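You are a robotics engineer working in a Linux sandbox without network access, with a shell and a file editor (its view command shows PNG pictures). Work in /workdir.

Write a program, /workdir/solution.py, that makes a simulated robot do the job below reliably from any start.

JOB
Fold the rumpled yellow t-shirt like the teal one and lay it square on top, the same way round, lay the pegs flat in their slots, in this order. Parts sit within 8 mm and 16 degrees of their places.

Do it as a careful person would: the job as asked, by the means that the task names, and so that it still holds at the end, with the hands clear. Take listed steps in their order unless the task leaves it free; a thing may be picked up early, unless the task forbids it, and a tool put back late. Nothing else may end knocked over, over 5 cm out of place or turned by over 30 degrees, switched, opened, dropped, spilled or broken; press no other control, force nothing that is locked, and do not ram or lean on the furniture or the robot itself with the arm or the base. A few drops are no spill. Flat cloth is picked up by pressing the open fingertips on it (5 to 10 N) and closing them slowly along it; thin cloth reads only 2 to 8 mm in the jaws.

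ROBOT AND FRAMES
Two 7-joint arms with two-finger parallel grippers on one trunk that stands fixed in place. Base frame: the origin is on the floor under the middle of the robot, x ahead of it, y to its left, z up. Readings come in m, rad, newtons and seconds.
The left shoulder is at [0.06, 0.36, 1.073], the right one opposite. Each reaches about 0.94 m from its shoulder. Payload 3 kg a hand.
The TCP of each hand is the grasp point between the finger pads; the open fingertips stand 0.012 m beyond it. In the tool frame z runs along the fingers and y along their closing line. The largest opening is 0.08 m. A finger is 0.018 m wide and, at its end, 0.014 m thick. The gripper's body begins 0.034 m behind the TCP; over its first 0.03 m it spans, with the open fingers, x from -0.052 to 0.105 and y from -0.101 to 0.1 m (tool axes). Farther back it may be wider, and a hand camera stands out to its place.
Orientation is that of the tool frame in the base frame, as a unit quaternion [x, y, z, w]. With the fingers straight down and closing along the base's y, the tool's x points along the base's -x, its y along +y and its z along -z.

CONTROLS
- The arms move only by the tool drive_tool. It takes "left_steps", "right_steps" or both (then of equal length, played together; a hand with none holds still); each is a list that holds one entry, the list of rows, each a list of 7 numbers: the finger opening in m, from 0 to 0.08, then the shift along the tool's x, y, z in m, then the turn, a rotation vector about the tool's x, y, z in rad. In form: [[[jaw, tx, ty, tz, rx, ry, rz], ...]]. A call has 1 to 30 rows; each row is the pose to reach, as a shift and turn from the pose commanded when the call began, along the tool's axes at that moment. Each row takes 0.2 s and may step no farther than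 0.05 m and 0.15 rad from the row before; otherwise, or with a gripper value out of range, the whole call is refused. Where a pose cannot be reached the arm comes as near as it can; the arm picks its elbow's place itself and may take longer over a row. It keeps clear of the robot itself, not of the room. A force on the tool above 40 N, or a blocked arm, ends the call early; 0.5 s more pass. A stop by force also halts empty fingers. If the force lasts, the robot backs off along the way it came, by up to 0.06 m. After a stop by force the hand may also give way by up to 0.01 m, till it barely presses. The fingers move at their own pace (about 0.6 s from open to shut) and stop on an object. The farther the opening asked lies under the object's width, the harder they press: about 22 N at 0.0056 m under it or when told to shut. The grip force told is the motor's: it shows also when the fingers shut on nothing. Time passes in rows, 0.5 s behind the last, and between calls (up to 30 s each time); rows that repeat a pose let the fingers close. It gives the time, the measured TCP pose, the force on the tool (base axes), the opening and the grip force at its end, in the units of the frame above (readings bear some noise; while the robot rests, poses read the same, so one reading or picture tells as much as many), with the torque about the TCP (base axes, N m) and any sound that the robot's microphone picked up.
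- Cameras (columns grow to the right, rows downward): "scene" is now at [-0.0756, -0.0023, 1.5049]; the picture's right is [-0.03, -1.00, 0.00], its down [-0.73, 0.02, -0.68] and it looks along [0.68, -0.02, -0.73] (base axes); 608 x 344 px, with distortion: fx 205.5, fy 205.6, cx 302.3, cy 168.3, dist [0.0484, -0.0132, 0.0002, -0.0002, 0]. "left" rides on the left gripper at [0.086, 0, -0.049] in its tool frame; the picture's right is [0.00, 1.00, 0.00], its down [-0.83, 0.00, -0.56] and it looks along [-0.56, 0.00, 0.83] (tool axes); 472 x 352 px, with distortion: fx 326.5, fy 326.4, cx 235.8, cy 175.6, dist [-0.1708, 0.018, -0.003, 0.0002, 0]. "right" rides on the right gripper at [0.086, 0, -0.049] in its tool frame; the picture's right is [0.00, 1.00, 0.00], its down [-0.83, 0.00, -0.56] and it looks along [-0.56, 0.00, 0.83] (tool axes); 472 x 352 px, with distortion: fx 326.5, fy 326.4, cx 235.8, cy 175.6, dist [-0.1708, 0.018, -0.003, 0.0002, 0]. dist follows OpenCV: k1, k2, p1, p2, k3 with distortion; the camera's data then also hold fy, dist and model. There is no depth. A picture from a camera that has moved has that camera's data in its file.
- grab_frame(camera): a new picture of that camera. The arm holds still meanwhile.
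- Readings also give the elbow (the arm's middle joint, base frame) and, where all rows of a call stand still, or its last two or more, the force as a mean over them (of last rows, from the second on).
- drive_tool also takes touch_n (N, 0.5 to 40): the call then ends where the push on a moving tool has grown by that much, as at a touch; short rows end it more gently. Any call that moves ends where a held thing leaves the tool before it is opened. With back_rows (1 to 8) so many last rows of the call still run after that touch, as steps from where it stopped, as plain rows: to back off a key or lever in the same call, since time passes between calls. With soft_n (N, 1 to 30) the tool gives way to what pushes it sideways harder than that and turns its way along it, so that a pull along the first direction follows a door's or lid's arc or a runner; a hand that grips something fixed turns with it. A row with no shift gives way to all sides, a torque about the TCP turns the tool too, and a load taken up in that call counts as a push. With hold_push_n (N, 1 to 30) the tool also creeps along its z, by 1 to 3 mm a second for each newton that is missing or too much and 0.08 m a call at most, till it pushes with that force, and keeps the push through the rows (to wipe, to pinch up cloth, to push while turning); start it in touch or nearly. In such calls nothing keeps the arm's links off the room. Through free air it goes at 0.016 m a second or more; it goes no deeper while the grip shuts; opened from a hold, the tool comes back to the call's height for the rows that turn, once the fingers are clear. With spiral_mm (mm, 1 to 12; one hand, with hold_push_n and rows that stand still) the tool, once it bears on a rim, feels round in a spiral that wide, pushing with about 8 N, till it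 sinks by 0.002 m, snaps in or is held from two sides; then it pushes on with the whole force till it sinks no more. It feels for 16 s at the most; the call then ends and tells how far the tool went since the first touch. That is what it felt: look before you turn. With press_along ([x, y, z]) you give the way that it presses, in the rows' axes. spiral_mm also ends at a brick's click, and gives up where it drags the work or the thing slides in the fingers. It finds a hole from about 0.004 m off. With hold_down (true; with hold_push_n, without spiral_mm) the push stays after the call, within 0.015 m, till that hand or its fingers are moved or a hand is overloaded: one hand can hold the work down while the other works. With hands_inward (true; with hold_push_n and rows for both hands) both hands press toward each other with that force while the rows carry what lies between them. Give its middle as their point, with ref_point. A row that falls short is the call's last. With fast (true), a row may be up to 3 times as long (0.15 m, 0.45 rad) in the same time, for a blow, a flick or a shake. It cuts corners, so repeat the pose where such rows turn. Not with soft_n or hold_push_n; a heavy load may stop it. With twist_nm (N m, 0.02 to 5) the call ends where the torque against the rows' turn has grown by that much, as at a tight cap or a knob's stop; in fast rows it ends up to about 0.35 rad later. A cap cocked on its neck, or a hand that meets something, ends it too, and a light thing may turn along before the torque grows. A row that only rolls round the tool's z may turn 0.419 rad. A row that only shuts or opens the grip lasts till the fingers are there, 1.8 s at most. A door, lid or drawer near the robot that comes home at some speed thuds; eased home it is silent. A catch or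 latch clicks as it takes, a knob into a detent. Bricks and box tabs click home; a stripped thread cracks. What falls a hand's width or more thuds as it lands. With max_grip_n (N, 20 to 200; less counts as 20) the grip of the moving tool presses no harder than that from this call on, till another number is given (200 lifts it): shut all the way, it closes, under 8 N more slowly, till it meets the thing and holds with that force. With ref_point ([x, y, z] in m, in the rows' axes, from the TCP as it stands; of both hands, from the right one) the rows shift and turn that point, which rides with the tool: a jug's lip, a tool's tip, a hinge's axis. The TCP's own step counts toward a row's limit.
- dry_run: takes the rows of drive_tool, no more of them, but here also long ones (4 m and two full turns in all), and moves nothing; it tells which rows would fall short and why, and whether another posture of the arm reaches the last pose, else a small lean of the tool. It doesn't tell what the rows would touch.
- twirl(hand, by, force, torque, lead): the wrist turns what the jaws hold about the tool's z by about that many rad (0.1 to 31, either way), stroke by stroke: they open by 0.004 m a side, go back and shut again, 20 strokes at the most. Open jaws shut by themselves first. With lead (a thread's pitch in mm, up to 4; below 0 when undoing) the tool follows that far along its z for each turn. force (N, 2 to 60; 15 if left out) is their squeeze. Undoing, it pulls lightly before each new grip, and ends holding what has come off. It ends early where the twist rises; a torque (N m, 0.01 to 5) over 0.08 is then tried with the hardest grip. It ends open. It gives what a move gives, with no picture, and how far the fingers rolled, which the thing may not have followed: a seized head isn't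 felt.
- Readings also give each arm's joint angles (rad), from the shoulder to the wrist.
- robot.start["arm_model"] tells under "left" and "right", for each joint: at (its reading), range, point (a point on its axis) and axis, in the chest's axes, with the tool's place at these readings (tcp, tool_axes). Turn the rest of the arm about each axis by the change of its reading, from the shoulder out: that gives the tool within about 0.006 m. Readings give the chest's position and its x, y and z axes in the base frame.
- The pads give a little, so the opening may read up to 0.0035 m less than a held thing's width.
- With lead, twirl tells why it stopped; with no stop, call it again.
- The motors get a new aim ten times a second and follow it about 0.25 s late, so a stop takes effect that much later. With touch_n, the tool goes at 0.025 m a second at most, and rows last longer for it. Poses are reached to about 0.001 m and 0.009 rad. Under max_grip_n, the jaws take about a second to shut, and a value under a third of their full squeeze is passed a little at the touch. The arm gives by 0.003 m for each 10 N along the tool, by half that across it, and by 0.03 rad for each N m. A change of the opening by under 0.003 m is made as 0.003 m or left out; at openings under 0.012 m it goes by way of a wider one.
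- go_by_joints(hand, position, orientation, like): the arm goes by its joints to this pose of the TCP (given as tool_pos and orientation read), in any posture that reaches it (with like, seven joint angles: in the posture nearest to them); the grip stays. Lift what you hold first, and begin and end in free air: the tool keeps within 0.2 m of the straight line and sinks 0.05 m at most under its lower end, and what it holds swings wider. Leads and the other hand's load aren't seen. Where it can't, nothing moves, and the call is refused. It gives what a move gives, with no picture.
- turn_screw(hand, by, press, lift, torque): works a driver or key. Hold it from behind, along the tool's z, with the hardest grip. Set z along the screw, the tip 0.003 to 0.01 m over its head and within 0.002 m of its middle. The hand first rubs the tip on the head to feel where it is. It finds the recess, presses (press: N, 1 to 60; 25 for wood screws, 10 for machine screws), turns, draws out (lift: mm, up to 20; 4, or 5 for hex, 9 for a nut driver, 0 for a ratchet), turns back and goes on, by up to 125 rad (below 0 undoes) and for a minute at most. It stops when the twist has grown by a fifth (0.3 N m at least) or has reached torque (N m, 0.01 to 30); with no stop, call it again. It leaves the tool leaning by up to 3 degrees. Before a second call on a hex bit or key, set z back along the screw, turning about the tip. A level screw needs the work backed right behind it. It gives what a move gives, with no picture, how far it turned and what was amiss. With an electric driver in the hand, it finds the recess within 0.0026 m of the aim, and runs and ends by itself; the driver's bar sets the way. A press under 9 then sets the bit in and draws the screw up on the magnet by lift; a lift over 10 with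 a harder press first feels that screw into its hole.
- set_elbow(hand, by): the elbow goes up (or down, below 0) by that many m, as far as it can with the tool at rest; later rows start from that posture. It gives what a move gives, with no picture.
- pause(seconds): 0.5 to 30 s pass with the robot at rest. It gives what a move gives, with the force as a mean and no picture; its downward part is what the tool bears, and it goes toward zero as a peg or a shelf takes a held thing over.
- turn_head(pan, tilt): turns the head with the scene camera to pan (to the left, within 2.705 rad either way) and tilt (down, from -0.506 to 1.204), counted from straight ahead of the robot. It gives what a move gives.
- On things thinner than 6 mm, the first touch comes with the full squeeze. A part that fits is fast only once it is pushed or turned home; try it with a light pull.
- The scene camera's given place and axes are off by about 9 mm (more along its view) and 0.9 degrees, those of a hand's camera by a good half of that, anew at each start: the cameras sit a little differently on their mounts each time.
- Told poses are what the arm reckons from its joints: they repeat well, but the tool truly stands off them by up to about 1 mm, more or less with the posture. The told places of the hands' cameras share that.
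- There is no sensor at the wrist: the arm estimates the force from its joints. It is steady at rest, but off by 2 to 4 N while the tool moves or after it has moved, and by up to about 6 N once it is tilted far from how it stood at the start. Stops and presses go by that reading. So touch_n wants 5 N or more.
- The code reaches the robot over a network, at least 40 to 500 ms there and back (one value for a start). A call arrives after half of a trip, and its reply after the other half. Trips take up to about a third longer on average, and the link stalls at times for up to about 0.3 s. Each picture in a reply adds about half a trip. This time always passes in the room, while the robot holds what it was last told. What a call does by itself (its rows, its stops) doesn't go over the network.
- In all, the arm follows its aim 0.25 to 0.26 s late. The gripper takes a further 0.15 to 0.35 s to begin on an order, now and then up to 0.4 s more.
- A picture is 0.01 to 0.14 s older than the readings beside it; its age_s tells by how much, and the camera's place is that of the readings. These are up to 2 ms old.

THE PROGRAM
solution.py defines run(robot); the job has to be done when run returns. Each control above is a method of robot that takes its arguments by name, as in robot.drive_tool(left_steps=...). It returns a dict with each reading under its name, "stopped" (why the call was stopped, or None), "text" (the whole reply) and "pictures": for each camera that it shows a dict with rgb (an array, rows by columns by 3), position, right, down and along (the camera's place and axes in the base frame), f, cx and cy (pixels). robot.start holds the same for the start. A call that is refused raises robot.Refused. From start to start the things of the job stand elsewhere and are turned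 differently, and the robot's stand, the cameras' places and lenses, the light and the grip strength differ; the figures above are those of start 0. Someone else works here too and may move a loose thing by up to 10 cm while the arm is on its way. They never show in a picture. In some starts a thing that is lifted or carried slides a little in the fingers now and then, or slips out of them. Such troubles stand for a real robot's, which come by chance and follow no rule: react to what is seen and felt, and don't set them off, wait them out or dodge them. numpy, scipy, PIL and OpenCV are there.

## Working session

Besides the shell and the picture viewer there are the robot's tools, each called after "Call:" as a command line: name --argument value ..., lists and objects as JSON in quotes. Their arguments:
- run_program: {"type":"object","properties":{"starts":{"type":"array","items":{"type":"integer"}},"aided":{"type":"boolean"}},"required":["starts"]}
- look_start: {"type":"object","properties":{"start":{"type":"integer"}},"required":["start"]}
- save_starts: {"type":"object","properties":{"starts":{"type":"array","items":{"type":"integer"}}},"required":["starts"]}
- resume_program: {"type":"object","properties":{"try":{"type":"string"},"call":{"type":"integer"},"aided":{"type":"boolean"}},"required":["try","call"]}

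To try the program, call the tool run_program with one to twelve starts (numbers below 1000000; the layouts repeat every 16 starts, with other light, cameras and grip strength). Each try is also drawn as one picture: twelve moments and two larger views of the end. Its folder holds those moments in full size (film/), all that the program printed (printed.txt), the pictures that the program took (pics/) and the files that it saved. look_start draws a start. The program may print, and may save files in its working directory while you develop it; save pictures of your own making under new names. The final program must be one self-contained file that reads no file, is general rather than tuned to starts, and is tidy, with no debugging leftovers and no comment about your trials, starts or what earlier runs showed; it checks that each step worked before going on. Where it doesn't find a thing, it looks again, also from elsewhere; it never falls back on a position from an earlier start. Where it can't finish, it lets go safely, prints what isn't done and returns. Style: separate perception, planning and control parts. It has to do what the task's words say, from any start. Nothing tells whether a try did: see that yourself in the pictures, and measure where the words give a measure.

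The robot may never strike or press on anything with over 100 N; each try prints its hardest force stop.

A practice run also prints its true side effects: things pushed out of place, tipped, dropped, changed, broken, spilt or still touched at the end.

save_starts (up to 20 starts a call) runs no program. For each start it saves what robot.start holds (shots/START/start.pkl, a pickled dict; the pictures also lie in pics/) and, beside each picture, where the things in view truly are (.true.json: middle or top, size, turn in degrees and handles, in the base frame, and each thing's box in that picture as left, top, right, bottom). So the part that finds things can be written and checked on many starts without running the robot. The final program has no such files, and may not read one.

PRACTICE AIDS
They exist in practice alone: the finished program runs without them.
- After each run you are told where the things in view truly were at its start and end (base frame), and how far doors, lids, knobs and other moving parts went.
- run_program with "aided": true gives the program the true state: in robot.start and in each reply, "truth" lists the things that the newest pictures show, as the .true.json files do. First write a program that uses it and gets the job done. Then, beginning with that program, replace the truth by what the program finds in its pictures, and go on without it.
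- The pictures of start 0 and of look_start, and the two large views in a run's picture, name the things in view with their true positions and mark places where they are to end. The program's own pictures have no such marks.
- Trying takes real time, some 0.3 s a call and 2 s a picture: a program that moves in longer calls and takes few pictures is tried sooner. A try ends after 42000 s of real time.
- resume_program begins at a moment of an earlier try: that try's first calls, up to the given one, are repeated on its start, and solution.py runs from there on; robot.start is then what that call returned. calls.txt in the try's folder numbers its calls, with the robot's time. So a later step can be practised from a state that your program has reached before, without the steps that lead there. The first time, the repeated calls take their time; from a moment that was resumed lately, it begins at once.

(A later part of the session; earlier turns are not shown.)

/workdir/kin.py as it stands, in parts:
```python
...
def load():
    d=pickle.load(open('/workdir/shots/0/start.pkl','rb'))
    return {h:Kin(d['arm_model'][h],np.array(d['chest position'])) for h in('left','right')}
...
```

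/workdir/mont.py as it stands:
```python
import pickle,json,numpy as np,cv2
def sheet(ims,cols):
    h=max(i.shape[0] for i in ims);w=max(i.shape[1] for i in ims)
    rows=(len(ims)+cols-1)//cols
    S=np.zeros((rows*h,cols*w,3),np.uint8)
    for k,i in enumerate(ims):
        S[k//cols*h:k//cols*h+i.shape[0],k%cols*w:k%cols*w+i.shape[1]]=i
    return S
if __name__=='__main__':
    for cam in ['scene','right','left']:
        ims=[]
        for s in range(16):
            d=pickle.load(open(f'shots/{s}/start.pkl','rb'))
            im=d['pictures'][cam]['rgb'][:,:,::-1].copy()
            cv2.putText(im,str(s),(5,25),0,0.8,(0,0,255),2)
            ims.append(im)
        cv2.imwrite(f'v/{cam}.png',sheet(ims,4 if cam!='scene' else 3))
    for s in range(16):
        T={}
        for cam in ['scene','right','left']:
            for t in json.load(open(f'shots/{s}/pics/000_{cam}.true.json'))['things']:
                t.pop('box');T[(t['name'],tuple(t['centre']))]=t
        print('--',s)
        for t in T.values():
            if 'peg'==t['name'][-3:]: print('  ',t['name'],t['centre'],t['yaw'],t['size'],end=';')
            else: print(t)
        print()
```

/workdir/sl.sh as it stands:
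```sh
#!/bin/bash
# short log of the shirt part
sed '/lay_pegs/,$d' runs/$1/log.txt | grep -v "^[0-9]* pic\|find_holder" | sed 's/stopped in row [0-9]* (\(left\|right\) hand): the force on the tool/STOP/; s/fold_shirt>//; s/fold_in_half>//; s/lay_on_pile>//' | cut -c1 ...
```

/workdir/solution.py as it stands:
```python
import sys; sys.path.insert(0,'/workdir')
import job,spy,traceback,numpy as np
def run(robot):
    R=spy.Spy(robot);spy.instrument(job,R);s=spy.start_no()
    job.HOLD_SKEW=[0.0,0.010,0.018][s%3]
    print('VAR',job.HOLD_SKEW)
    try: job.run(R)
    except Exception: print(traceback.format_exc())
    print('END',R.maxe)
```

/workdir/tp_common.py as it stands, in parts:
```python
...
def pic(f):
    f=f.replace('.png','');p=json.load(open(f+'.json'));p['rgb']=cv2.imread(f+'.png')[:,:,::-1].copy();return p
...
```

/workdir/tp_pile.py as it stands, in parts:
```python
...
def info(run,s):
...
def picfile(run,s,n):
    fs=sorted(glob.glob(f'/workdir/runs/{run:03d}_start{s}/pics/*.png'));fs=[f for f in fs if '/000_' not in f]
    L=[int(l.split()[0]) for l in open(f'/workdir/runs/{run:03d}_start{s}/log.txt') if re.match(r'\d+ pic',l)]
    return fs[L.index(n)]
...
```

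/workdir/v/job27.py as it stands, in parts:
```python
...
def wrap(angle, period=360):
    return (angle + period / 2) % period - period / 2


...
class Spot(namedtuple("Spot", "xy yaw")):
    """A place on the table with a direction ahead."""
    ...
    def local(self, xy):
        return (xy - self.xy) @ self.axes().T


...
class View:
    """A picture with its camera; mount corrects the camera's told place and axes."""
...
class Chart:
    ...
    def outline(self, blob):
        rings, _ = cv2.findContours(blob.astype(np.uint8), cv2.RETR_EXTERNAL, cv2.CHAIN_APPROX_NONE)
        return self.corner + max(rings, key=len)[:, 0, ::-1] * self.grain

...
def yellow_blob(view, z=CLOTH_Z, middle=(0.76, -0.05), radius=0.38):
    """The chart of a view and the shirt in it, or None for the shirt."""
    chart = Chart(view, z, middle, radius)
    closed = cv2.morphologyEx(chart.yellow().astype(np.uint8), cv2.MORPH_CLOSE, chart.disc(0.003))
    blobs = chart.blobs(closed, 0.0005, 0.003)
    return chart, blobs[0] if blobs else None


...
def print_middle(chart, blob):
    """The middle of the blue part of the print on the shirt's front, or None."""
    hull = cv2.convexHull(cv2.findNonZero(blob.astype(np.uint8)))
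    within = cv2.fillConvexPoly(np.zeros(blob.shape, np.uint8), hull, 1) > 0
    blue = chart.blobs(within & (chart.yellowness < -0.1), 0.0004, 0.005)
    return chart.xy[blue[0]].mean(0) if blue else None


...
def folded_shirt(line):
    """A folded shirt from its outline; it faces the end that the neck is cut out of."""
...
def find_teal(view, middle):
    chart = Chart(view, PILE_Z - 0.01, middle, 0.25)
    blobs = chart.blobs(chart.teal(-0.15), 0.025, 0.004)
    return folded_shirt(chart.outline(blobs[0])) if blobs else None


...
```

```bash
cd /workdir; ls runs/027_start57/pics | tr '\n' ' '; cat runs/027_start57/calls.txt | sed -n 108,122p | cut -c1-250; cat spy.py
```

```text
000_left.json 000_left.png 000_right.json 000_right.png 000_scene.json 000_scene.png 004_left.json 004_left.png 006_left.json 006_left.png 008_left.json 008_left.png 011_left.json 011_left.png 013_left.json 013_left.png 016_left.json 016_left.png 019_left.json 019_left.png 022_right.json 022_right.png 034_left.json 034_left.png 048_left.json 048_left.png 050_right.json 050_right.png 057_right.json 057_right.png 064_right.json 064_right.png 068_left.json 068_left.png 070_left.json 070_left.png 089_left.json 089_left.png 092_right.json 092_right.png 105_left.json 105_left.png 107_left.json 107_left.png 116_left.json 116_left.png 122_left.json 122_left.png 124_left.json 124_left.png 127_left.json 127_left.png 129_left.json 129_left.png 138_left.json 138_left.png 144_left.json 144_left.png 146_left.json 146_left.png 148_left.json 148_left.png 151_left.json 151_left.png 159_left.json 159_left.png 166_left.json 166_left.png 168_left.json 168_left.png 170_left.json 170_left.png 172_left.json 172_left.png 181_left.json 181_left.png 187_left.json 187_left.png 190_left.json 190_left.png 192_left.json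 192_left.png 194_left.json 194_left.png 202_left.json 202_left.png 211_left.json 211_left.png 213_left.json 213_left.png 222_left.json 222_left.png 229_left.json 229_left.png 231_left.json 231_left.png 233_left.json 233_left.png 108 220.0 s drive_tool
109 221.4 s drive_tool
110 222.6 s drive_tool
111 222.6 s grab_frame
112 223.9 s drive_tool
113 226.0 s drive_tool
114 227.5 s drive_tool
115 228.4 s drive_tool
116 229.8 s drive_tool
117 229.9 s grab_frame
118 231.3 s drive_tool
119 231.4 s grab_frame
120 234.0 s drive_tool
121 234.1 s grab_frame
122 236.7 s drive_tool
"""dev: robot proxy that logs each call"""
import sys,os,re,time,traceback,numpy as np
from scipy.spatial.transform import Rotation as Rot
def start_no(): return int(re.search(r'start(\d+)',os.getcwd()).group(1))
def r3(v): return '['+' '.join('%.3f'%x for x in v)+']'
class Spy:
    def __init__(s,robot):
        s.r=robot;s.Refused=robot.Refused;s.start=dict(robot.start);s.truth={};s.seen=[];s.n=0
        sys.stdout=open('log.txt','w',buffering=1)
        if 'left_opening' not in s.start: s.start.update(robot.pause(seconds=0.5))
    def where(s):
        return [f.name for f in traceback.extract_stack() if f.filename.endswith(('job.py','solution.py')) and f.name not in('play','follow','move','look','picture','<listcomp>','<genexpr>','run','work')][-2:]
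    def show(s,rep,hands,extra):
        s.n+=1
        print(f"{s.n} t{rep['time_s']:.0f}",'>'.join(s.where()),extra,(rep['stopped'] or '')[:80],*[f"|{h[0]} {r3(rep[h+'_tool_pos'])} o{rep[h+'_opening']:.4f} f{rep[h+'_wrist_force'][2]:.0f} e{rep[h+'_elbow'][1]:.2f}" for h in hands])
        s.maxe=max(getattr(s,'maxe',0),rep['left_elbow'][1])
        odd=[l[:200] for l in rep['text'].split('\n') if l and not l.startswith(('left_','right_','time_s','chest','head','left joints','right joints','truth','Done','done','stopped in','stops so'))]
        if odd: print('   !',odd)
    def drive_tool(s,**kw):
        rep=s.r.drive_tool(**kw);hands=[h for h in('left','right') if h+'_steps' in kw]
        s.show(rep,hands,f"{len(kw[hands[0]+'_steps'][0])}r");return rep
    def go_by_joints(s,**kw):
        rep=s.r.go_by_joints(**kw);s.show(rep,[kw['hand']],'joints');return rep
    def pause(s,**kw): s.n+=1;return s.r.pause(**kw)
    def grab_frame(s,camera):
        rep=s.r.grab_frame(camera=camera);s.n+=1;s.seen=rep.get('truth') or []
        for t in s.seen: s.truth[t['name'].split(' t-')[0].replace('folded ','').split()[-1]]=t
        print(s.n,'pic',camera);return rep
def trace(mod,name,fn):
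    f=getattr(mod,name)
    def g(*a,**k):
        out=f(*a,**k)
        try: print('  =',name,fn(out,*a))
        except Exception as e: print('  =',name,'?',repr(e))
        return out
    setattr(mod,name,g)
def sp(s): return None if s is None else r3(s.xy)+' %.1f'%s.yaw
def tr(t): return r3(t['centre'][:2])+' %.0f'%(t['yaw']+90)
def instrument(job,R):
    T=R.truth;import numpy as np
    trace(job,'find_mount',lambda m,*a:None if m is None else r3(m))
    trace(job,'find_sleeves',lambda s,*a:s and [sp(x) for x in s.values()])
    trace(job,'corner_is_there',lambda s,*a:s)
    trace(job,'find_hem',lambda s,*a:(sp(s),T and T['yellow']['own_corners'][:2]))
    trace(job,'find_half_fold',lambda s,*a:(s and (sp(s.edge),'%.3f'%s.length),T and [T['yellow'].get(k) for k in('own_corners','neck','top_z')]))
    trace(job,'find_board',lambda s,*a:(sp(s),T and tr(T['board'])))
    trace(job,'find_teal',lambda s,*a:(s and (sp(s.spot),r3(s.size)),T and tr(T['teal'])))
    trace(job,'find_folded_yellow',lambda s,*a:(s and (sp(s.spot),r3(s.size)),T and T['yellow']))
    def pegs(c): 
        P=[t for t in R.seen if t['name']=='red peg'];t=min(P,key=lambda t:np.linalg.norm(t['centre'][:2]-c));return r3(t['centre']),t['yaw'],t.get('tilt')
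    trace(job,'find_held_peg',lambda s,v,g,z:(None if s is None else r3(g.local(s)*1000),T and (r3(g.local(np.array(min([t for t in R.seen if t['name']=='red peg'],key=lambda t:np.linalg.norm(t['centre'][:2]-g.xy))['centre'][:2]))*1000),pegs(g.xy))))
    trace(job,'find_holder',lambda s,*a:(sp(s),T and tr(T['holder'])))
    trace(job,'survey_pegs',lambda s,*a:s and (s[1],[sp(p.spot)+r3(p.size) for p in s[2]]))
    trace(job,'spring_height',lambda s,v,h,sl:('%.1f'%(s*1000),T and pegs(sl.xy)))
    T0=job.Trouble.__init__
    def init(self,*a): print('  TROUBLE',*a);T0(self,*a)
    job.Trouble.__init__=init
```

```bash
cd /workdir; python3 -c "
from PIL import Image
fs=['138','144','146','148','151','192','194','202','211']
import glob
fs=sorted(glob.glob('runs/027_start57/pics/*_left.png'))
print([f[-12:-9] for f in fs])
import json
for f in fs[15:]:
    j=json.load(open(f[:-3]+'json'));print(f[-12:-9],[round(x,3) for x in j['position']])
"
```

```text
['000', '004', '006', '008', '011', '013', '016', '019', '034', '048', '068', '070', '089', '105', '107', '116', '122', '124', '127', '129', '138', '144', '146', '148', '151', '159', '166', '168', '170', '172', '181', '187', '190', '192', '194', '202', '211', '213', '222', '229', '231', '233']
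116 [0.773, 0.374, 0.821]
122 [0.772, 0.405, 0.87]
124 [0.772, 0.334, 0.87]
127 [0.612, 0.272, 1.091]
129 [0.555, 0.386, 0.862]
138 [0.769, 0.339, 0.821]
144 [0.768, 0.372, 0.871]
146 [0.768, 0.302, 0.871]
148 [0.609, 0.27, 1.088]
151 [0.651, 0.311, 0.862]
159 [0.765, 0.31, 0.821]
166 [0.764, 0.343, 0.87]
168 [0.765, 0.272, 0.871]
170 [0.61, 0.27, 1.09]
172 [0.548, 0.312, 0.862]
181 [0.761, 0.276, 0.82]
187 [0.761, 0.31, 0.87]
190 [0.761, 0.238, 0.87]
192 [0.611, 0.27, 1.09]
194 [0.642, 0.242, 0.861]
202 [0.758, 0.246, 0.822]
211 [0.61, 0.272, 1.091]
213 [0.56, 0.397, 0.862]
222 [0.758, 0.246, 0.822]
229 [0.757, 0.279, 0.87]
231 [0.756, 0.209, 0.871]
233 [0.609, 0.271, 1.089]
```

```bash
cd /workdir; python3 -c "
from PIL import Image
fs=['138','144','181','187','222','229']
W,H=472,352
m=Image.new('RGB',(2*W*3//2,3*H*3//2))
for k,f in enumerate(fs):
    m.paste(Image.open('runs/027_start57/pics/%s_left.png'%f).resize((W*3//2,H*3//2),Image.LANCZOS),((k%2)*W*3//2,(k//2)*H*3//2))
m.save('v/a.png')
"
```

```text
(no output)
```

View /workdir/v/a.png

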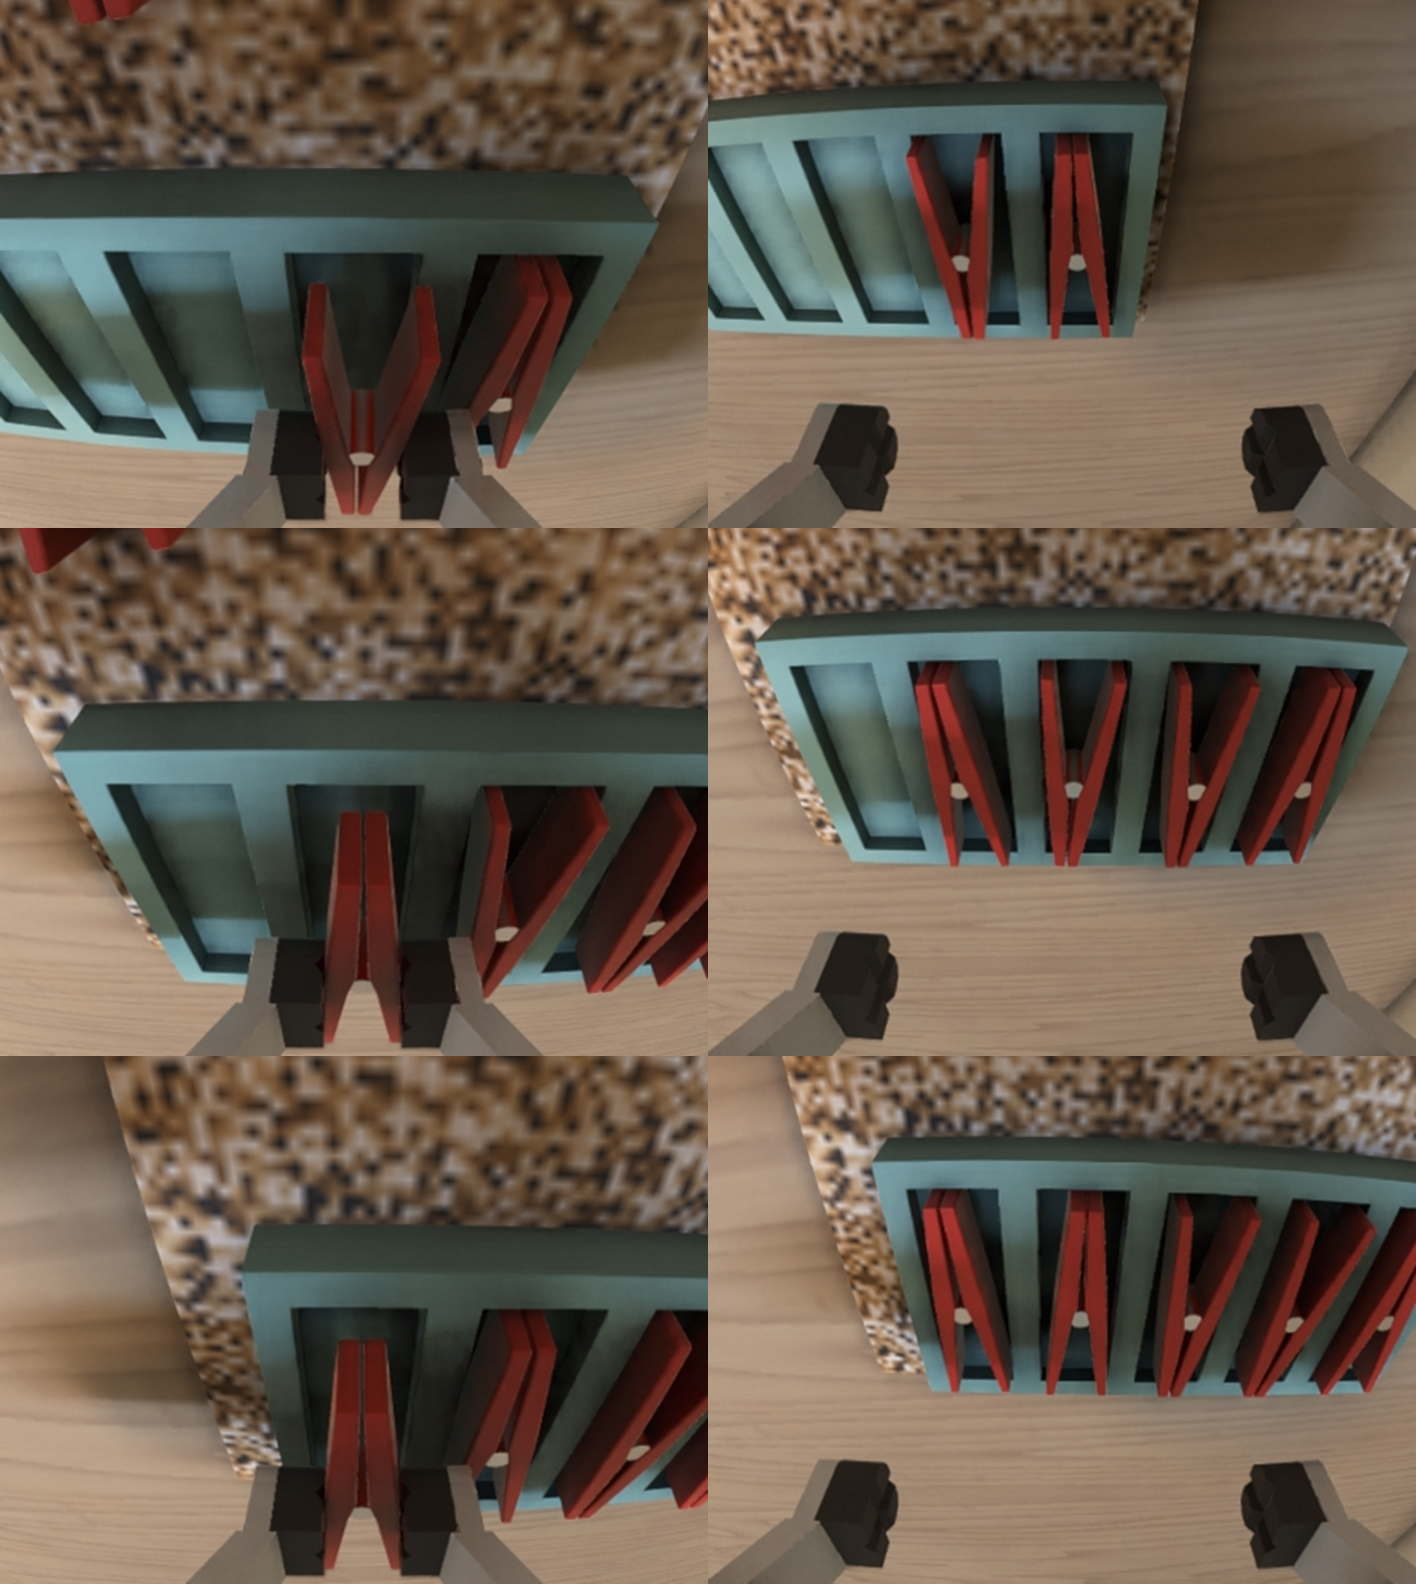

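```bash
cd /workdir; grep -h "find_folded_yellow\|find_teal" runs/027_start*/log.txt | cut -c1-90; ./sl.sh 027_start62 600 | grep -A3 folded_yellow; cat tp_common.py; cat tp_pile.py; cat build.sh
```

```text
  = find_teal (('[0.716 -0.217] -0.0', '[0.219 0.175]'), '[0.719 -0.215] -1')
  = find_folded_yellow (('[0.713 -0.213] -0.2', '[0.230 0.198]'), {'name': 'yellow t-shirt
  = find_teal (('[0.701 -0.221] -3.0', '[0.219 0.175]'), '[0.705 -0.219] -4')
  = find_folded_yellow (('[0.704 -0.218] -3.0', '[0.235 0.202]'), {'name': 'yellow t-shirt
  = find_teal (('[0.704 -0.221] -2.9', '[0.220 0.176]'), '[0.707 -0.220] -4')
  = find_folded_yellow (('[0.702 -0.219] -8.0', '[0.248 0.195]'), {'name': 'yellow t-shirt
  = find_teal (('[0.714 -0.220] -1.8', '[0.221 0.176]'), '[0.716 -0.219] -3')
  = find_folded_yellow (('[0.715 -0.216] -3.5', '[0.231 0.199]'), {'name': 'yellow t-shirt
  = find_teal (('[0.700 -0.222] -3.5', '[0.219 0.176]'), '[0.704 -0.220] -5')
  = find_folded_yellow (('[0.698 -0.224] -2.3', '[0.247 0.191]'), {'name': 'yellow t-shirt
  = find_teal (('[0.724 -0.221] -2.0', '[0.221 0.176]'), '[0.727 -0.219] -3')
  = find_folded_yellow (('[0.720 -0.225] -7.9', '[0.232 0.190]'), {'name': 'yellow t-shirt
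  = find_teal (('[0.711 -0.215] 0.6', '[0.220 0.175]'), '[0.710 -0.213] 0')
  = find_folded_yellow (('[0.720 -0.214] -0.5', '[0.229 0.193]'), {'name': 'yellow t-shirt
  = find_teal (('[0.719 -0.219] -1.1', '[0.220 0.176]'), '[0.721 -0.217] -2')
  = find_folded_yellow (('[0.719 -0.217] -3.1', '[0.230 0.191]'), {'name': 'yellow t-shirt
  = find_teal (('[0.701 -0.217] -1.1', '[0.220 0.176]'), '[0.705 -0.215] -2')
  = find_folded_yellow (('[0.704 -0.215] -2.9', '[0.234 0.198]'), {'name': 'yellow t-shirt
  = find_teal (('[0.713 -0.216] 0.3', '[0.221 0.176]'), '[0.715 -0.215] -1')
  = find_folded_yellow (('[0.711 -0.215] 0.5', '[0.227 0.195]'), {'name': 'yellow t-shirt'
  = find_teal (('[0.708 -0.218] -1.8', '[0.220 0.175]'), '[0.710 -0.218] -3')
  = find_folded_yellow (('[0.711 -0.213] -2.0', '[0.228 0.202]'), {'name': 'yellow t-shirt
  = find_teal (('[0.704 -0.216] -0.3', '[0.221 0.177]'), '[0.707 -0.215] -2')
  = find_folded_yellow (('[0.704 -0.215] 177.7', '[0.235 0.197]'), {'name': 'yellow t-shir
  = find_folded_yellow (('[0.704 -0.215] 177.7', '[0.235 0.197]'), {'name': 'yellow t-shirt', 'centre': [0.701, -0.213, 0.801], 'corners': [[0.605, -0.298, 0.805], [0.813, -0.312, 0.8], [0.805, -0.119, 0.805], [0.595, -0.118, 0.81]], 'top_z': 0.83, 'own_corners': [[0.777, -0.183, 0.789], [0.784, -0.239, 0.796], [0.732, -0.181, 0.788], [0.708, -0.207, 0.8]], 'lies_open': 0.3, 'neck': [0.823, -0.215, 0.787]})
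  TROUBLE the folded shirt does not lie square on the teal one
69 t161 let_go 1r  |l [0.560 -0.120 1.099] o0.0800 f0 e0.21 |r [0.598 -0.479 1.000] o0.0800 f1 e-0.39
70 t162 let_go>grip 1r  |l [0.560 -0.120 1.099] o0.0800 f0 e0.21 |r [0.598 -0.479 1.000] o0.0800 f1 e-0.39
import sys,glob,json,re,time,cv2,numpy as np
sys.path.insert(0,'/workdir')
from job import *
from mont import sheet
def pic(f):
    f=f.replace('.png','');p=json.load(open(f+'.json'));p['rgb']=cv2.imread(f+'.png')[:,:,::-1].copy();return p
def pics(run,s,cam): return [f for f in sorted(glob.glob(f'/workdir/runs/{run:03d}_start{s}/pics/*_{cam}.png')) if '/000_' not in f]
def truth(s):
    out={}
    for f in glob.glob(f'/workdir/shots/{s%16}/pics/*.true.json'):
        for t in json.load(open(f))['things']: out[(t['name'],tuple(t['centre']))]=t
    return list(out.values())
def show(chart,marks=(),lines=(),scale=1):
    im=np.clip(chart.rgb,0,255).astype(np.uint8)[:,:,::-1].copy()
    im=cv2.resize(im,None,fx=scale,fy=scale,interpolation=cv2.INTER_CUBIC)
    px=lambda p:tuple(int(round(v)) for v in ((np.array(p)-chart.corner)/chart.grain+.5)[::-1]*scale-.5)
    for l in lines:
        for p in l: cv2.circle(im,px(p),0,(255,0,0))
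    for m in marks: cv2.drawMarker(im,px(m),(0,0,255),0,9)
    return im[::-1,::-1].copy()
np.set_printoptions(precision=4,suppress=True,linewidth=200)
# usage: tp_pile.py run starts... -> v/a.png : rectified pile after lay-down, with teal rectangle; prints truth corners in the teal frame
from tp_common import *
import ast
def info(run,s):
    L=open(f'/workdir/runs/{run:03d}_start{s}/log.txt').read().split('\n')
    out=[];last=None;teal=None;mount=np.zeros(6);var=''
    for l in L:
        if l.startswith('VAR'): var=l
        m=re.match(r'(\d+) pic (\w+)',l)
        if m: last=(int(m.group(1)),m.group(2))
        if '= find_mount [' in l: mount=np.array(l.split('[')[1].strip(']').split(),float)
        if '= find_teal' in l:
            m=re.search(r"'\[([-\d. ]+)\] ([-\d]+)'\)$",l)
            if m: teal=Spot(np.array(m.group(1).split(),float),float(m.group(2)))
            else:
                m=re.search(r"\(\('\[([-\d. ]+)\] ([-\d.]+)'",l);teal=Spot(np.array(m.group(1).split(),float),float(m.group(2)))
        if '= find_folded_yellow' in l:
            t=ast.literal_eval(l[l.index('{'):l.rindex('}')+1]) if '{' in l and 'name' in l else None
            out.append((last,teal,mount,t,var))
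    return out
def picfile(run,s,n):
    fs=sorted(glob.glob(f'/workdir/runs/{run:03d}_start{s}/pics/*.png'));fs=[f for f in fs if '/000_' not in f]
    L=[int(l.split()[0]) for l in open(f'/workdir/runs/{run:03d}_start{s}/log.txt') if re.match(r'\d+ pic',l)]
    return fs[L.index(n)]
if __name__=='__main__':
    run=int(sys.argv[1]);ims=[]
    for s in map(int,sys.argv[2:]):
        for (n,cam),teal,mount,t,var in info(run,s):
            v=View(pic(picfile(run,s,n)),mount);c=Chart(v,0.80,teal.xy,0.17,0.001)
            R=rim(np.array([0.229,0.189]))[0][::3]@teal.axes()+teal.xy
            im=show(c,[x[:2] for x in t['corners']]+[t['neck'][:2]] if t else [],[R])
            cv2.putText(im,str(s),(5,20),0,0.7,(0,0,255),2);ims.append(im)
            if t:
                C=teal.local(np.array(t['corners'])[:,:2])*1000
                o=[min(C,key=lambda p:distance(p,[a*114,b*94])) for a,b in((1,1),(1,-1),(-1,1),(-1,-1))]
                print(s,var,'FL,FR,NL,NR',*['(%.0f,%.0f)'%tuple(p) for p in o],'mid(%.0f,%.0f)'%tuple(teal.local(np.array(t['centre'][:2]))*1000),'neck(%.0f,%.0f)'%tuple(teal.local(np.array(t['neck'][:2]))*1000),'top',t['top_z'])
    cv2.imwrite('/workdir/v/a.png',sheet(ims,4))
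#!/bin/bash
cd /workdir; python3 - <<'PY'
import glob
open('job.py','w').write('\n\n'.join(open(f).read() for f in sorted(glob.glob('src/*.py'))))
PY
```

```bash
cd /workdir; cat > tp_dir.py <<'E'
from tp_pile import *
import sys
ims=[]
for run,ss in ((27,[48,49,50,52,54,56,57,58,59,60,61,62]),(24,[32,33,34,35,37,38,39,40,44,47])):
  for s in ss:
    for (n,cam),teal,mount,t,var in info(run,s):
        v=View(pic(picfile(run,s,n)),mount)
        chart,blob=yellow_blob(v,PILE_Z+0.015,teal.xy,0.25)
        g=folded_shirt(chart.outline(blob));p=print_middle(chart,blob)
        sp=Spot(g.spot.xy,wrap(g.spot.yaw,180))
        a,b=sp.local(g.outline).T;neck=a[np.abs(b)<0.02]
        print(run,s,'yaw %.0f'%g.spot.yaw,'print',None if p is None else (sp.local(p)*1000).round(),'notch far %.0f near %.0f'%(1000*(a.max()-neck.max()),1000*(neck.min()-a.min())),(g.size*1000).round())
E
python3 tp_dir.py; python3 tp_pile.py 27 49 52 58 61 62 57 48 60
```

```text
27 48 yaw -0 print [-71.   0.] notch far 11 near 10 [229. 198.]
27 49 yaw -3 print [-77.  -3.] notch far 17 near 4 [235. 202.]
27 50 yaw -8 print [-71.  -7.] notch far 20 near 15 [248. 195.]
27 52 yaw -4 print [-75.  -4.] notch far 16 near 2 [232. 199.]
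27 54 yaw -2 print [-78.   7.] notch far 17 near 10 [247. 191.]
27 56 yaw -8 print [-71.   3.] notch far 10 near 7 [232. 190.]
27 57 yaw -1 print [-81.   2.] notch far 20 near 2 [230. 193.]
27 58 yaw -3 print [-68.  -7.] notch far 15 near 7 [230. 190.]
27 59 yaw -3 print [-69.  -0.] notch far 15 near 5 [233. 198.]
27 60 yaw 0 print [-75.  -2.] notch far 9 near 0 [226. 196.]
27 61 yaw -2 print [-78.  11.] notch far 16 near 6 [229. 202.]
27 62 yaw 178 print [-71.  -1.] notch far 12 near 12 [235. 197.]
24 32 yaw -1 print [-74.  -2.] notch far 15 near 6 [242. 196.]
24 33 yaw -5 print [-75.  -3.] notch far 13 near 6 [231. 195.]
24 34 yaw -3 print [-85. -15.] notch far 24 near 2 [250. 190.]
24 35 yaw -2 print [-76.   5.] notch far 13 near 10 [246. 198.]
24 37 yaw 3 print [-75.  -9.] notch far 11 near 1 [234. 197.]
24 38 yaw -4 print [-72.   3.] notch far 10 near 5 [227. 205.]
24 39 yaw -2 print [-75.   6.] notch far 10 near 4 [228. 195.]
24 40 yaw 3 print [-77.  -3.] notch far 15 near 0 [234. 189.]
24 44 yaw 1 print [-77.   0.] notch far 13 near 1 [228. 201.]
24 47 yaw 6 print [-77. -10.] notch far 12 near 2 [229. 196.]
49 VAR 0.01 FL,FR,NL,NR (94,97) (100,-96) (-114,92) (-105,-89) mid(-9,1) neck(111,-0) top 0.832
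52 VAR 0.01 FL,FR,NL,NR (89,103) (103,-94) (-113,93) (-114,-87) mid(-12,2) neck(108,-4) top 0.828
58 VAR 0.01 FL,FR,NL,NR (100,90) (112,-86) (-111,92) (-106,-85) mid(-9,1) neck(111,-10) top 0.839
61 VAR 0.01 FL,FR,NL,NR (95,106) (91,-97) (-111,96) (-110,-82) mid(-7,6) neck(110,-0) top 0.826
62 VAR 0.018 FL,FR,NL,NR (95,99) (109,-93) (-115,93) (-99,-87) mid(-6,2) neck(116,4) top 0.83
57 VAR 0.0 FL,FR,NL,NR (96,84) (96,-98) (-98,88) (-93,-86) mid(-6,5) neck(110,-12) top 0.839
48 VAR 0.0 FL,FR,NL,NR (87,108) (91,-99) (-108,88) (-115,-76) mid(-13,4) neck(107,-4) top 0.843
60 VAR 0.0 FL,FR,NL,NR (89,96) (101,-101) (-110,80) (-108,-90) mid(-9,2) neck(111,-4) top 0.832
```

View /workdir/v/a.png

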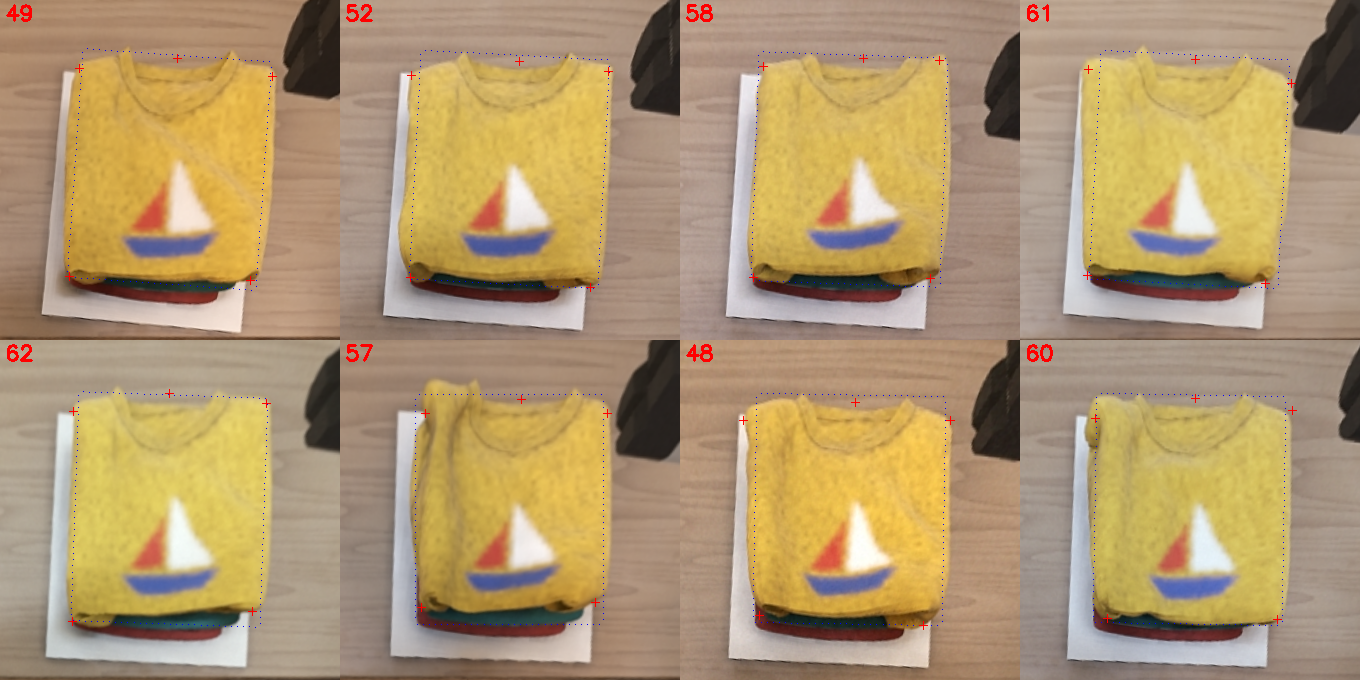

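```bash
cd /workdir; grep -H "TROUBLE" runs/02[2-7]*/log.txt | cut -c1-140; for d in runs/027_*; do echo $d $(grep -c survey_pegs $d/log.txt) $(tail -1 $d/calls.txt); done; cat > tp_teal.py <<'E'
from tp_pile import *
for run,ss in ((27,[48,49,50,52,54,56,57,58,59,60,61,62]),(24,[32,33,34,35,37,38,39,40,44,47])):
  for s in ss:
    L=open(f'/workdir/runs/{run:03d}_start{s}/log.txt').read().split('\n')
    for l in L:
        m=re.match(r'(\d+) pic (\w+)',l)
        if m: last=int(m.group(1))
        if '= find_teal' in l: break
    g=find_teal(View(pic(picfile(run,s,last))),WORK_SPOT.xy)
    a,b=g.spot.local(g.outline).T;neck=a[np.abs(b)<0.02]
    print(run,s,'yaw %.0f'%g.spot.yaw,'notch far %.0f near %.0f'%(1000*(a.max()-neck.max()),1000*(neck.min()-a.min())))
E
python3 tp_teal.py
```

```text
runs/022_start18/log.txt:  TROUBLE a side of the shirt was missed
runs/022_start18/log.txt:  TROUBLE the sleeves are not where they were
runs/022_start18/log.txt:  TROUBLE a move was stopped (stopped in row 3 (left hand): the force on the tool passed its limit at 49 N (the rea
runs/022_start19/log.txt:  TROUBLE cannot see the shirt folded in half
runs/022_start19/log.txt:  TROUBLE a move was stopped (stopped in row 17 (right hand): the held thing left the tool; the commanded pose is n
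runs/022_start19/log.txt:  TROUBLE the sleeves are not where they were
runs/024_start36/log.txt:  TROUBLE a side of the shirt was missed
runs/024_start36/log.txt:  TROUBLE a side of the shirt was missed
runs/024_start36/log.txt:  TROUBLE a side of the shirt was missed
runs/024_start41/log.txt:  TROUBLE a move was stopped (stopped in row 4 (right hand): the force on the tool passed its limit at 40 N (the re
runs/027_start57/log.txt:  TROUBLE the right hand did not arrive
runs/027_start62/log.txt:  TROUBLE the folded shirt does not lie square on the teal one
runs/027_start48 6 184 335.9 s grab_frame
runs/027_start49 6 184 334.8 s grab_frame
runs/027_start50 6 184 352.4 s grab_frame
runs/027_start52 6 184 333.4 s grab_frame
runs/027_start54 6 184 323.1 s grab_frame
runs/027_start56 6 185 309.6 s grab_frame
runs/027_start57 7 199 329.8 s grab_frame
runs/027_start58 6 184 352.9 s grab_frame
runs/027_start59 6 187 340.1 s grab_frame
runs/027_start60 6 184 327.0 s grab_frame
runs/027_start61 6 184 335.3 s grab_frame
runs/027_start62 6 192 346.8 s grab_frame
27 48 yaw 0 notch far 9 near 0
27 49 yaw -3 notch far 10 near 0
27 50 yaw -3 notch far 10 near 0
27 52 yaw -2 notch far 10 near 0
27 54 yaw -3 notch far 10 near 0
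27 56 yaw -2 notch far 11 near 0
27 57 yaw 1 notch far 11 near 0
27 58 yaw -1 notch far 10 near 0
27 59 yaw -1 notch far 10 near 0
27 60 yaw 0 notch far 11 near 0
27 61 yaw -2 notch far 10 near 0
27 62 yaw -1 notch far 11 near 0
24 32 yaw -2 notch far 11 near 0
24 33 yaw -4 notch far 11 near 0
24 34 yaw -2 notch far 12 near 0
24 35 yaw -4 notch far 9 near 0
24 37 yaw 2 notch far 10 near 0
24 38 yaw -4 notch far 10 near 0
24 39 yaw -2 notch far 10 near 0
24 40 yaw 5 notch far 10 near 0
24 44 yaw 2 notch far 10 near 0
24 47 yaw 5 notch far 10 near 0
```

```bash
cd /workdir; sed -n 318,356p job.py; wc -l src/*
```

```text
    sides = [straight_edge(line, 90, (-near - 0.04, -near - 0.18)),
             straight_edge(line, -90, (near + 0.04, near + 0.18))]
    (left, _), (right, _) = sides
    hem, stray = straight_edge(line, 180, (-left.xy[1] + 0.03, -right.xy[1] - 0.03))
    width = distance(left.xy, right.xy)
    square = all(abs(wrap(side.yaw - hem.yaw + 90, 180)) < 8 and off < 0.008 for side, off in sides)
    if not square or stray > 0.008 or abs(width - SHIRT_SIZE[1]) > 0.025:
        return None
    hem = Spot(hem.xy, wrap(hem.yaw + 180))
    return Spot(hem.at(0, hem.local((left.xy + right.xy) / 2)[1]), hem.yaw)


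HalfFold = namedtuple("HalfFold", "edge length")


def find_half_fold(view):
    """The shirt folded in half with its collar to the right, or None.

    edge is the point of the fold in line with the neck, facing the collar, and
    length runs from there to the collar's points.
    """
    chart, blob = yellow_blob(view)
    front = None if blob is None else print_middle(chart, blob)
    if front is None:
        return None
    fold, stray = straight_edge(chart.outline(blob), 90, (-front[0] - 0.11, -front[0] + 0.09))
    fold = Spot(fold.xy, fold.yaw - 180)
    tips = np.reshape([fold.local(tip.xy) for tip in chart.tips(blob, 0.012, 0.42)], (-1, 2))
    middle = fold.local(front)[1]
    collar = [min(tips, key=lambda tip: distance(tip, [0.225, middle + side * COLLAR_WIDTH / 2]),
                  default=np.zeros(2)) for side in (-1, 1)]
    length, neck = np.mean(collar, axis=0)
    if stray > 0.008 or abs(distance(*collar) - COLLAR_WIDTH) > 0.035 or not 0.2 < length < 0.255:
        return None
    return HalfFold(Spot(fold.at(0, (neck + middle) / 2), fold.yaw), length)


def find_board(view, guess):
    """The board under the pile, whichever shirt lies on top; guess is a spot near it."""
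   69 src/1_head.py
  446 src/2_perception.py
  296 src/3_planning.py
  106 src/4_control.py
  237 src/5_job.py
 1154 total
```

```bash
cd /workdir; for d in runs/027_* runs/024_*; do echo -n "$d: "; grep "find_board" $d/log.txt | sed "s/.*', '//; s/')//" | tr '\n' '|'; echo; done
```

```text
runs/027_start48: [0.779 -0.497] -3|[0.748 -0.354] 11|[0.716 -0.212] -3|[0.716 -0.212] -3|[0.754 -0.354] 11|[0.776 -0.500] -3|
runs/027_start49: [0.753 -0.458] 18|[0.716 -0.339] 12|[0.702 -0.215] -5|[0.702 -0.215] -5|[0.732 -0.336] 18|[0.754 -0.459] 18|
runs/027_start50: [0.727 -0.506] 0|[0.714 -0.359] 5|[0.704 -0.216] -6|[0.704 -0.216] -6|[0.715 -0.362] 3|[0.724 -0.502] -1|
runs/027_start52: [0.757 -0.506] 0|[0.734 -0.361] 8|[0.713 -0.215] -4|[0.713 -0.215] -4|[0.741 -0.360] 8|[0.760 -0.508] 0|
runs/027_start54: [0.727 -0.470] 7|[0.709 -0.343] 5|[0.702 -0.216] -6|[0.702 -0.216] -6|[0.733 -0.342] 15|[0.712 -0.474] -1|
runs/027_start56: [0.761 -0.496] -12|[0.740 -0.356] 7|[0.724 -0.215] -5|[0.724 -0.215] -5|[0.761 -0.359] 10|[0.755 -0.501] -13|
runs/027_start57: [0.771 -0.485] -18|[0.742 -0.350] 11|[0.707 -0.209] -2|[0.707 -0.209] -2|
runs/027_start58: [0.763 -0.498] 0|[0.741 -0.355] 9|[0.718 -0.214] -4|[0.718 -0.214] -4|[0.768 -0.352] 20|[0.760 -0.499] -1|
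runs/027_start59: [0.757 -0.465] 13|[0.720 -0.338] 13|[0.702 -0.212] -4|[0.702 -0.212] -4|[0.734 -0.333] 16|[0.755 -0.463] 13|
runs/027_start60: [0.788 -0.484] -6|[0.750 -0.346] 12|[0.712 -0.212] -2|[0.712 -0.212] -2|[0.766 -0.344] 18|[0.781 -0.483] -8|
runs/027_start61: [0.740 -0.494] -3|[0.726 -0.356] 6|[0.707 -0.214] -4|[0.707 -0.214] -4|[0.726 -0.354] 5|[0.736 -0.496] -5|
runs/027_start62: [0.754 -0.444] 0|[0.728 -0.330] 11|[0.704 -0.211] -3|[0.704 -0.211] -3|[0.736 -0.329] 14|[0.753 -0.445] 0|
runs/024_start32: [0.779 -0.497] -3|[0.744 -0.354] 12|[0.695 -0.215] -5|[0.695 -0.215] -5|[0.738 -0.346] 13|[0.779 -0.491] -3|
runs/024_start33: [0.753 -0.458] 18|[0.713 -0.338] 13|[0.688 -0.213] -6|[0.688 -0.213] -6|[0.714 -0.330] 15|[0.753 -0.450] 18|
runs/024_start34: [0.728 -0.506] 0|[0.712 -0.358] 6|[0.699 -0.213] -5|[0.700 -0.213] -5|[0.713 -0.344] 4|[0.731 -0.490] 0|
runs/024_start35: [0.726 -0.423] 1|[0.714 -0.217] -6|[0.714 -0.217] -6|[0.724 -0.303] 3|[0.725 -0.409] 1|
runs/024_start36: 
runs/024_start37: [0.777 -0.442] 2|[0.747 -0.323] 14|[0.691 -0.207] -1|[0.691 -0.207] -1|[0.739 -0.306] 19|[0.775 -0.433] 4|
runs/024_start38: [0.727 -0.470] 7|[0.708 -0.344] 6|[0.704 -0.216] -6|[0.704 -0.216] -6|[0.711 -0.333] 4|[0.726 -0.461] 7|
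runs/024_start39: [0.766 -0.450] 8|[0.736 -0.331] 13|[0.689 -0.213] -5|  = find_board (None, '[0.689 -0.213] -5|[0.689 -0.213] -5|[0.722 -0.324] 16|[0.772 -0.444] 11|
runs/024_start40: [0.761 -0.496] -12|[0.766 -0.351] 8|[0.691 -0.207] 2|[0.692 -0.207] 2|[0.739 -0.346] 11|[0.761 -0.489] -12|
runs/024_start41: [0.770 -0.485] -18|[0.770 -0.485] -18|
runs/024_start44: [0.788 -0.484] -6|[0.741 -0.350] 14|[0.699 -0.210] -2|[0.699 -0.210] -2|[0.756 -0.340] 18|[0.792 -0.479] -4|
runs/024_start47: [0.735 -0.500] -16|[0.756 -0.355] 5|[0.691 -0.208] 3|[0.691 -0.208] 3|[0.728 -0.345] 6|[0.741 -0.492] -14|
```

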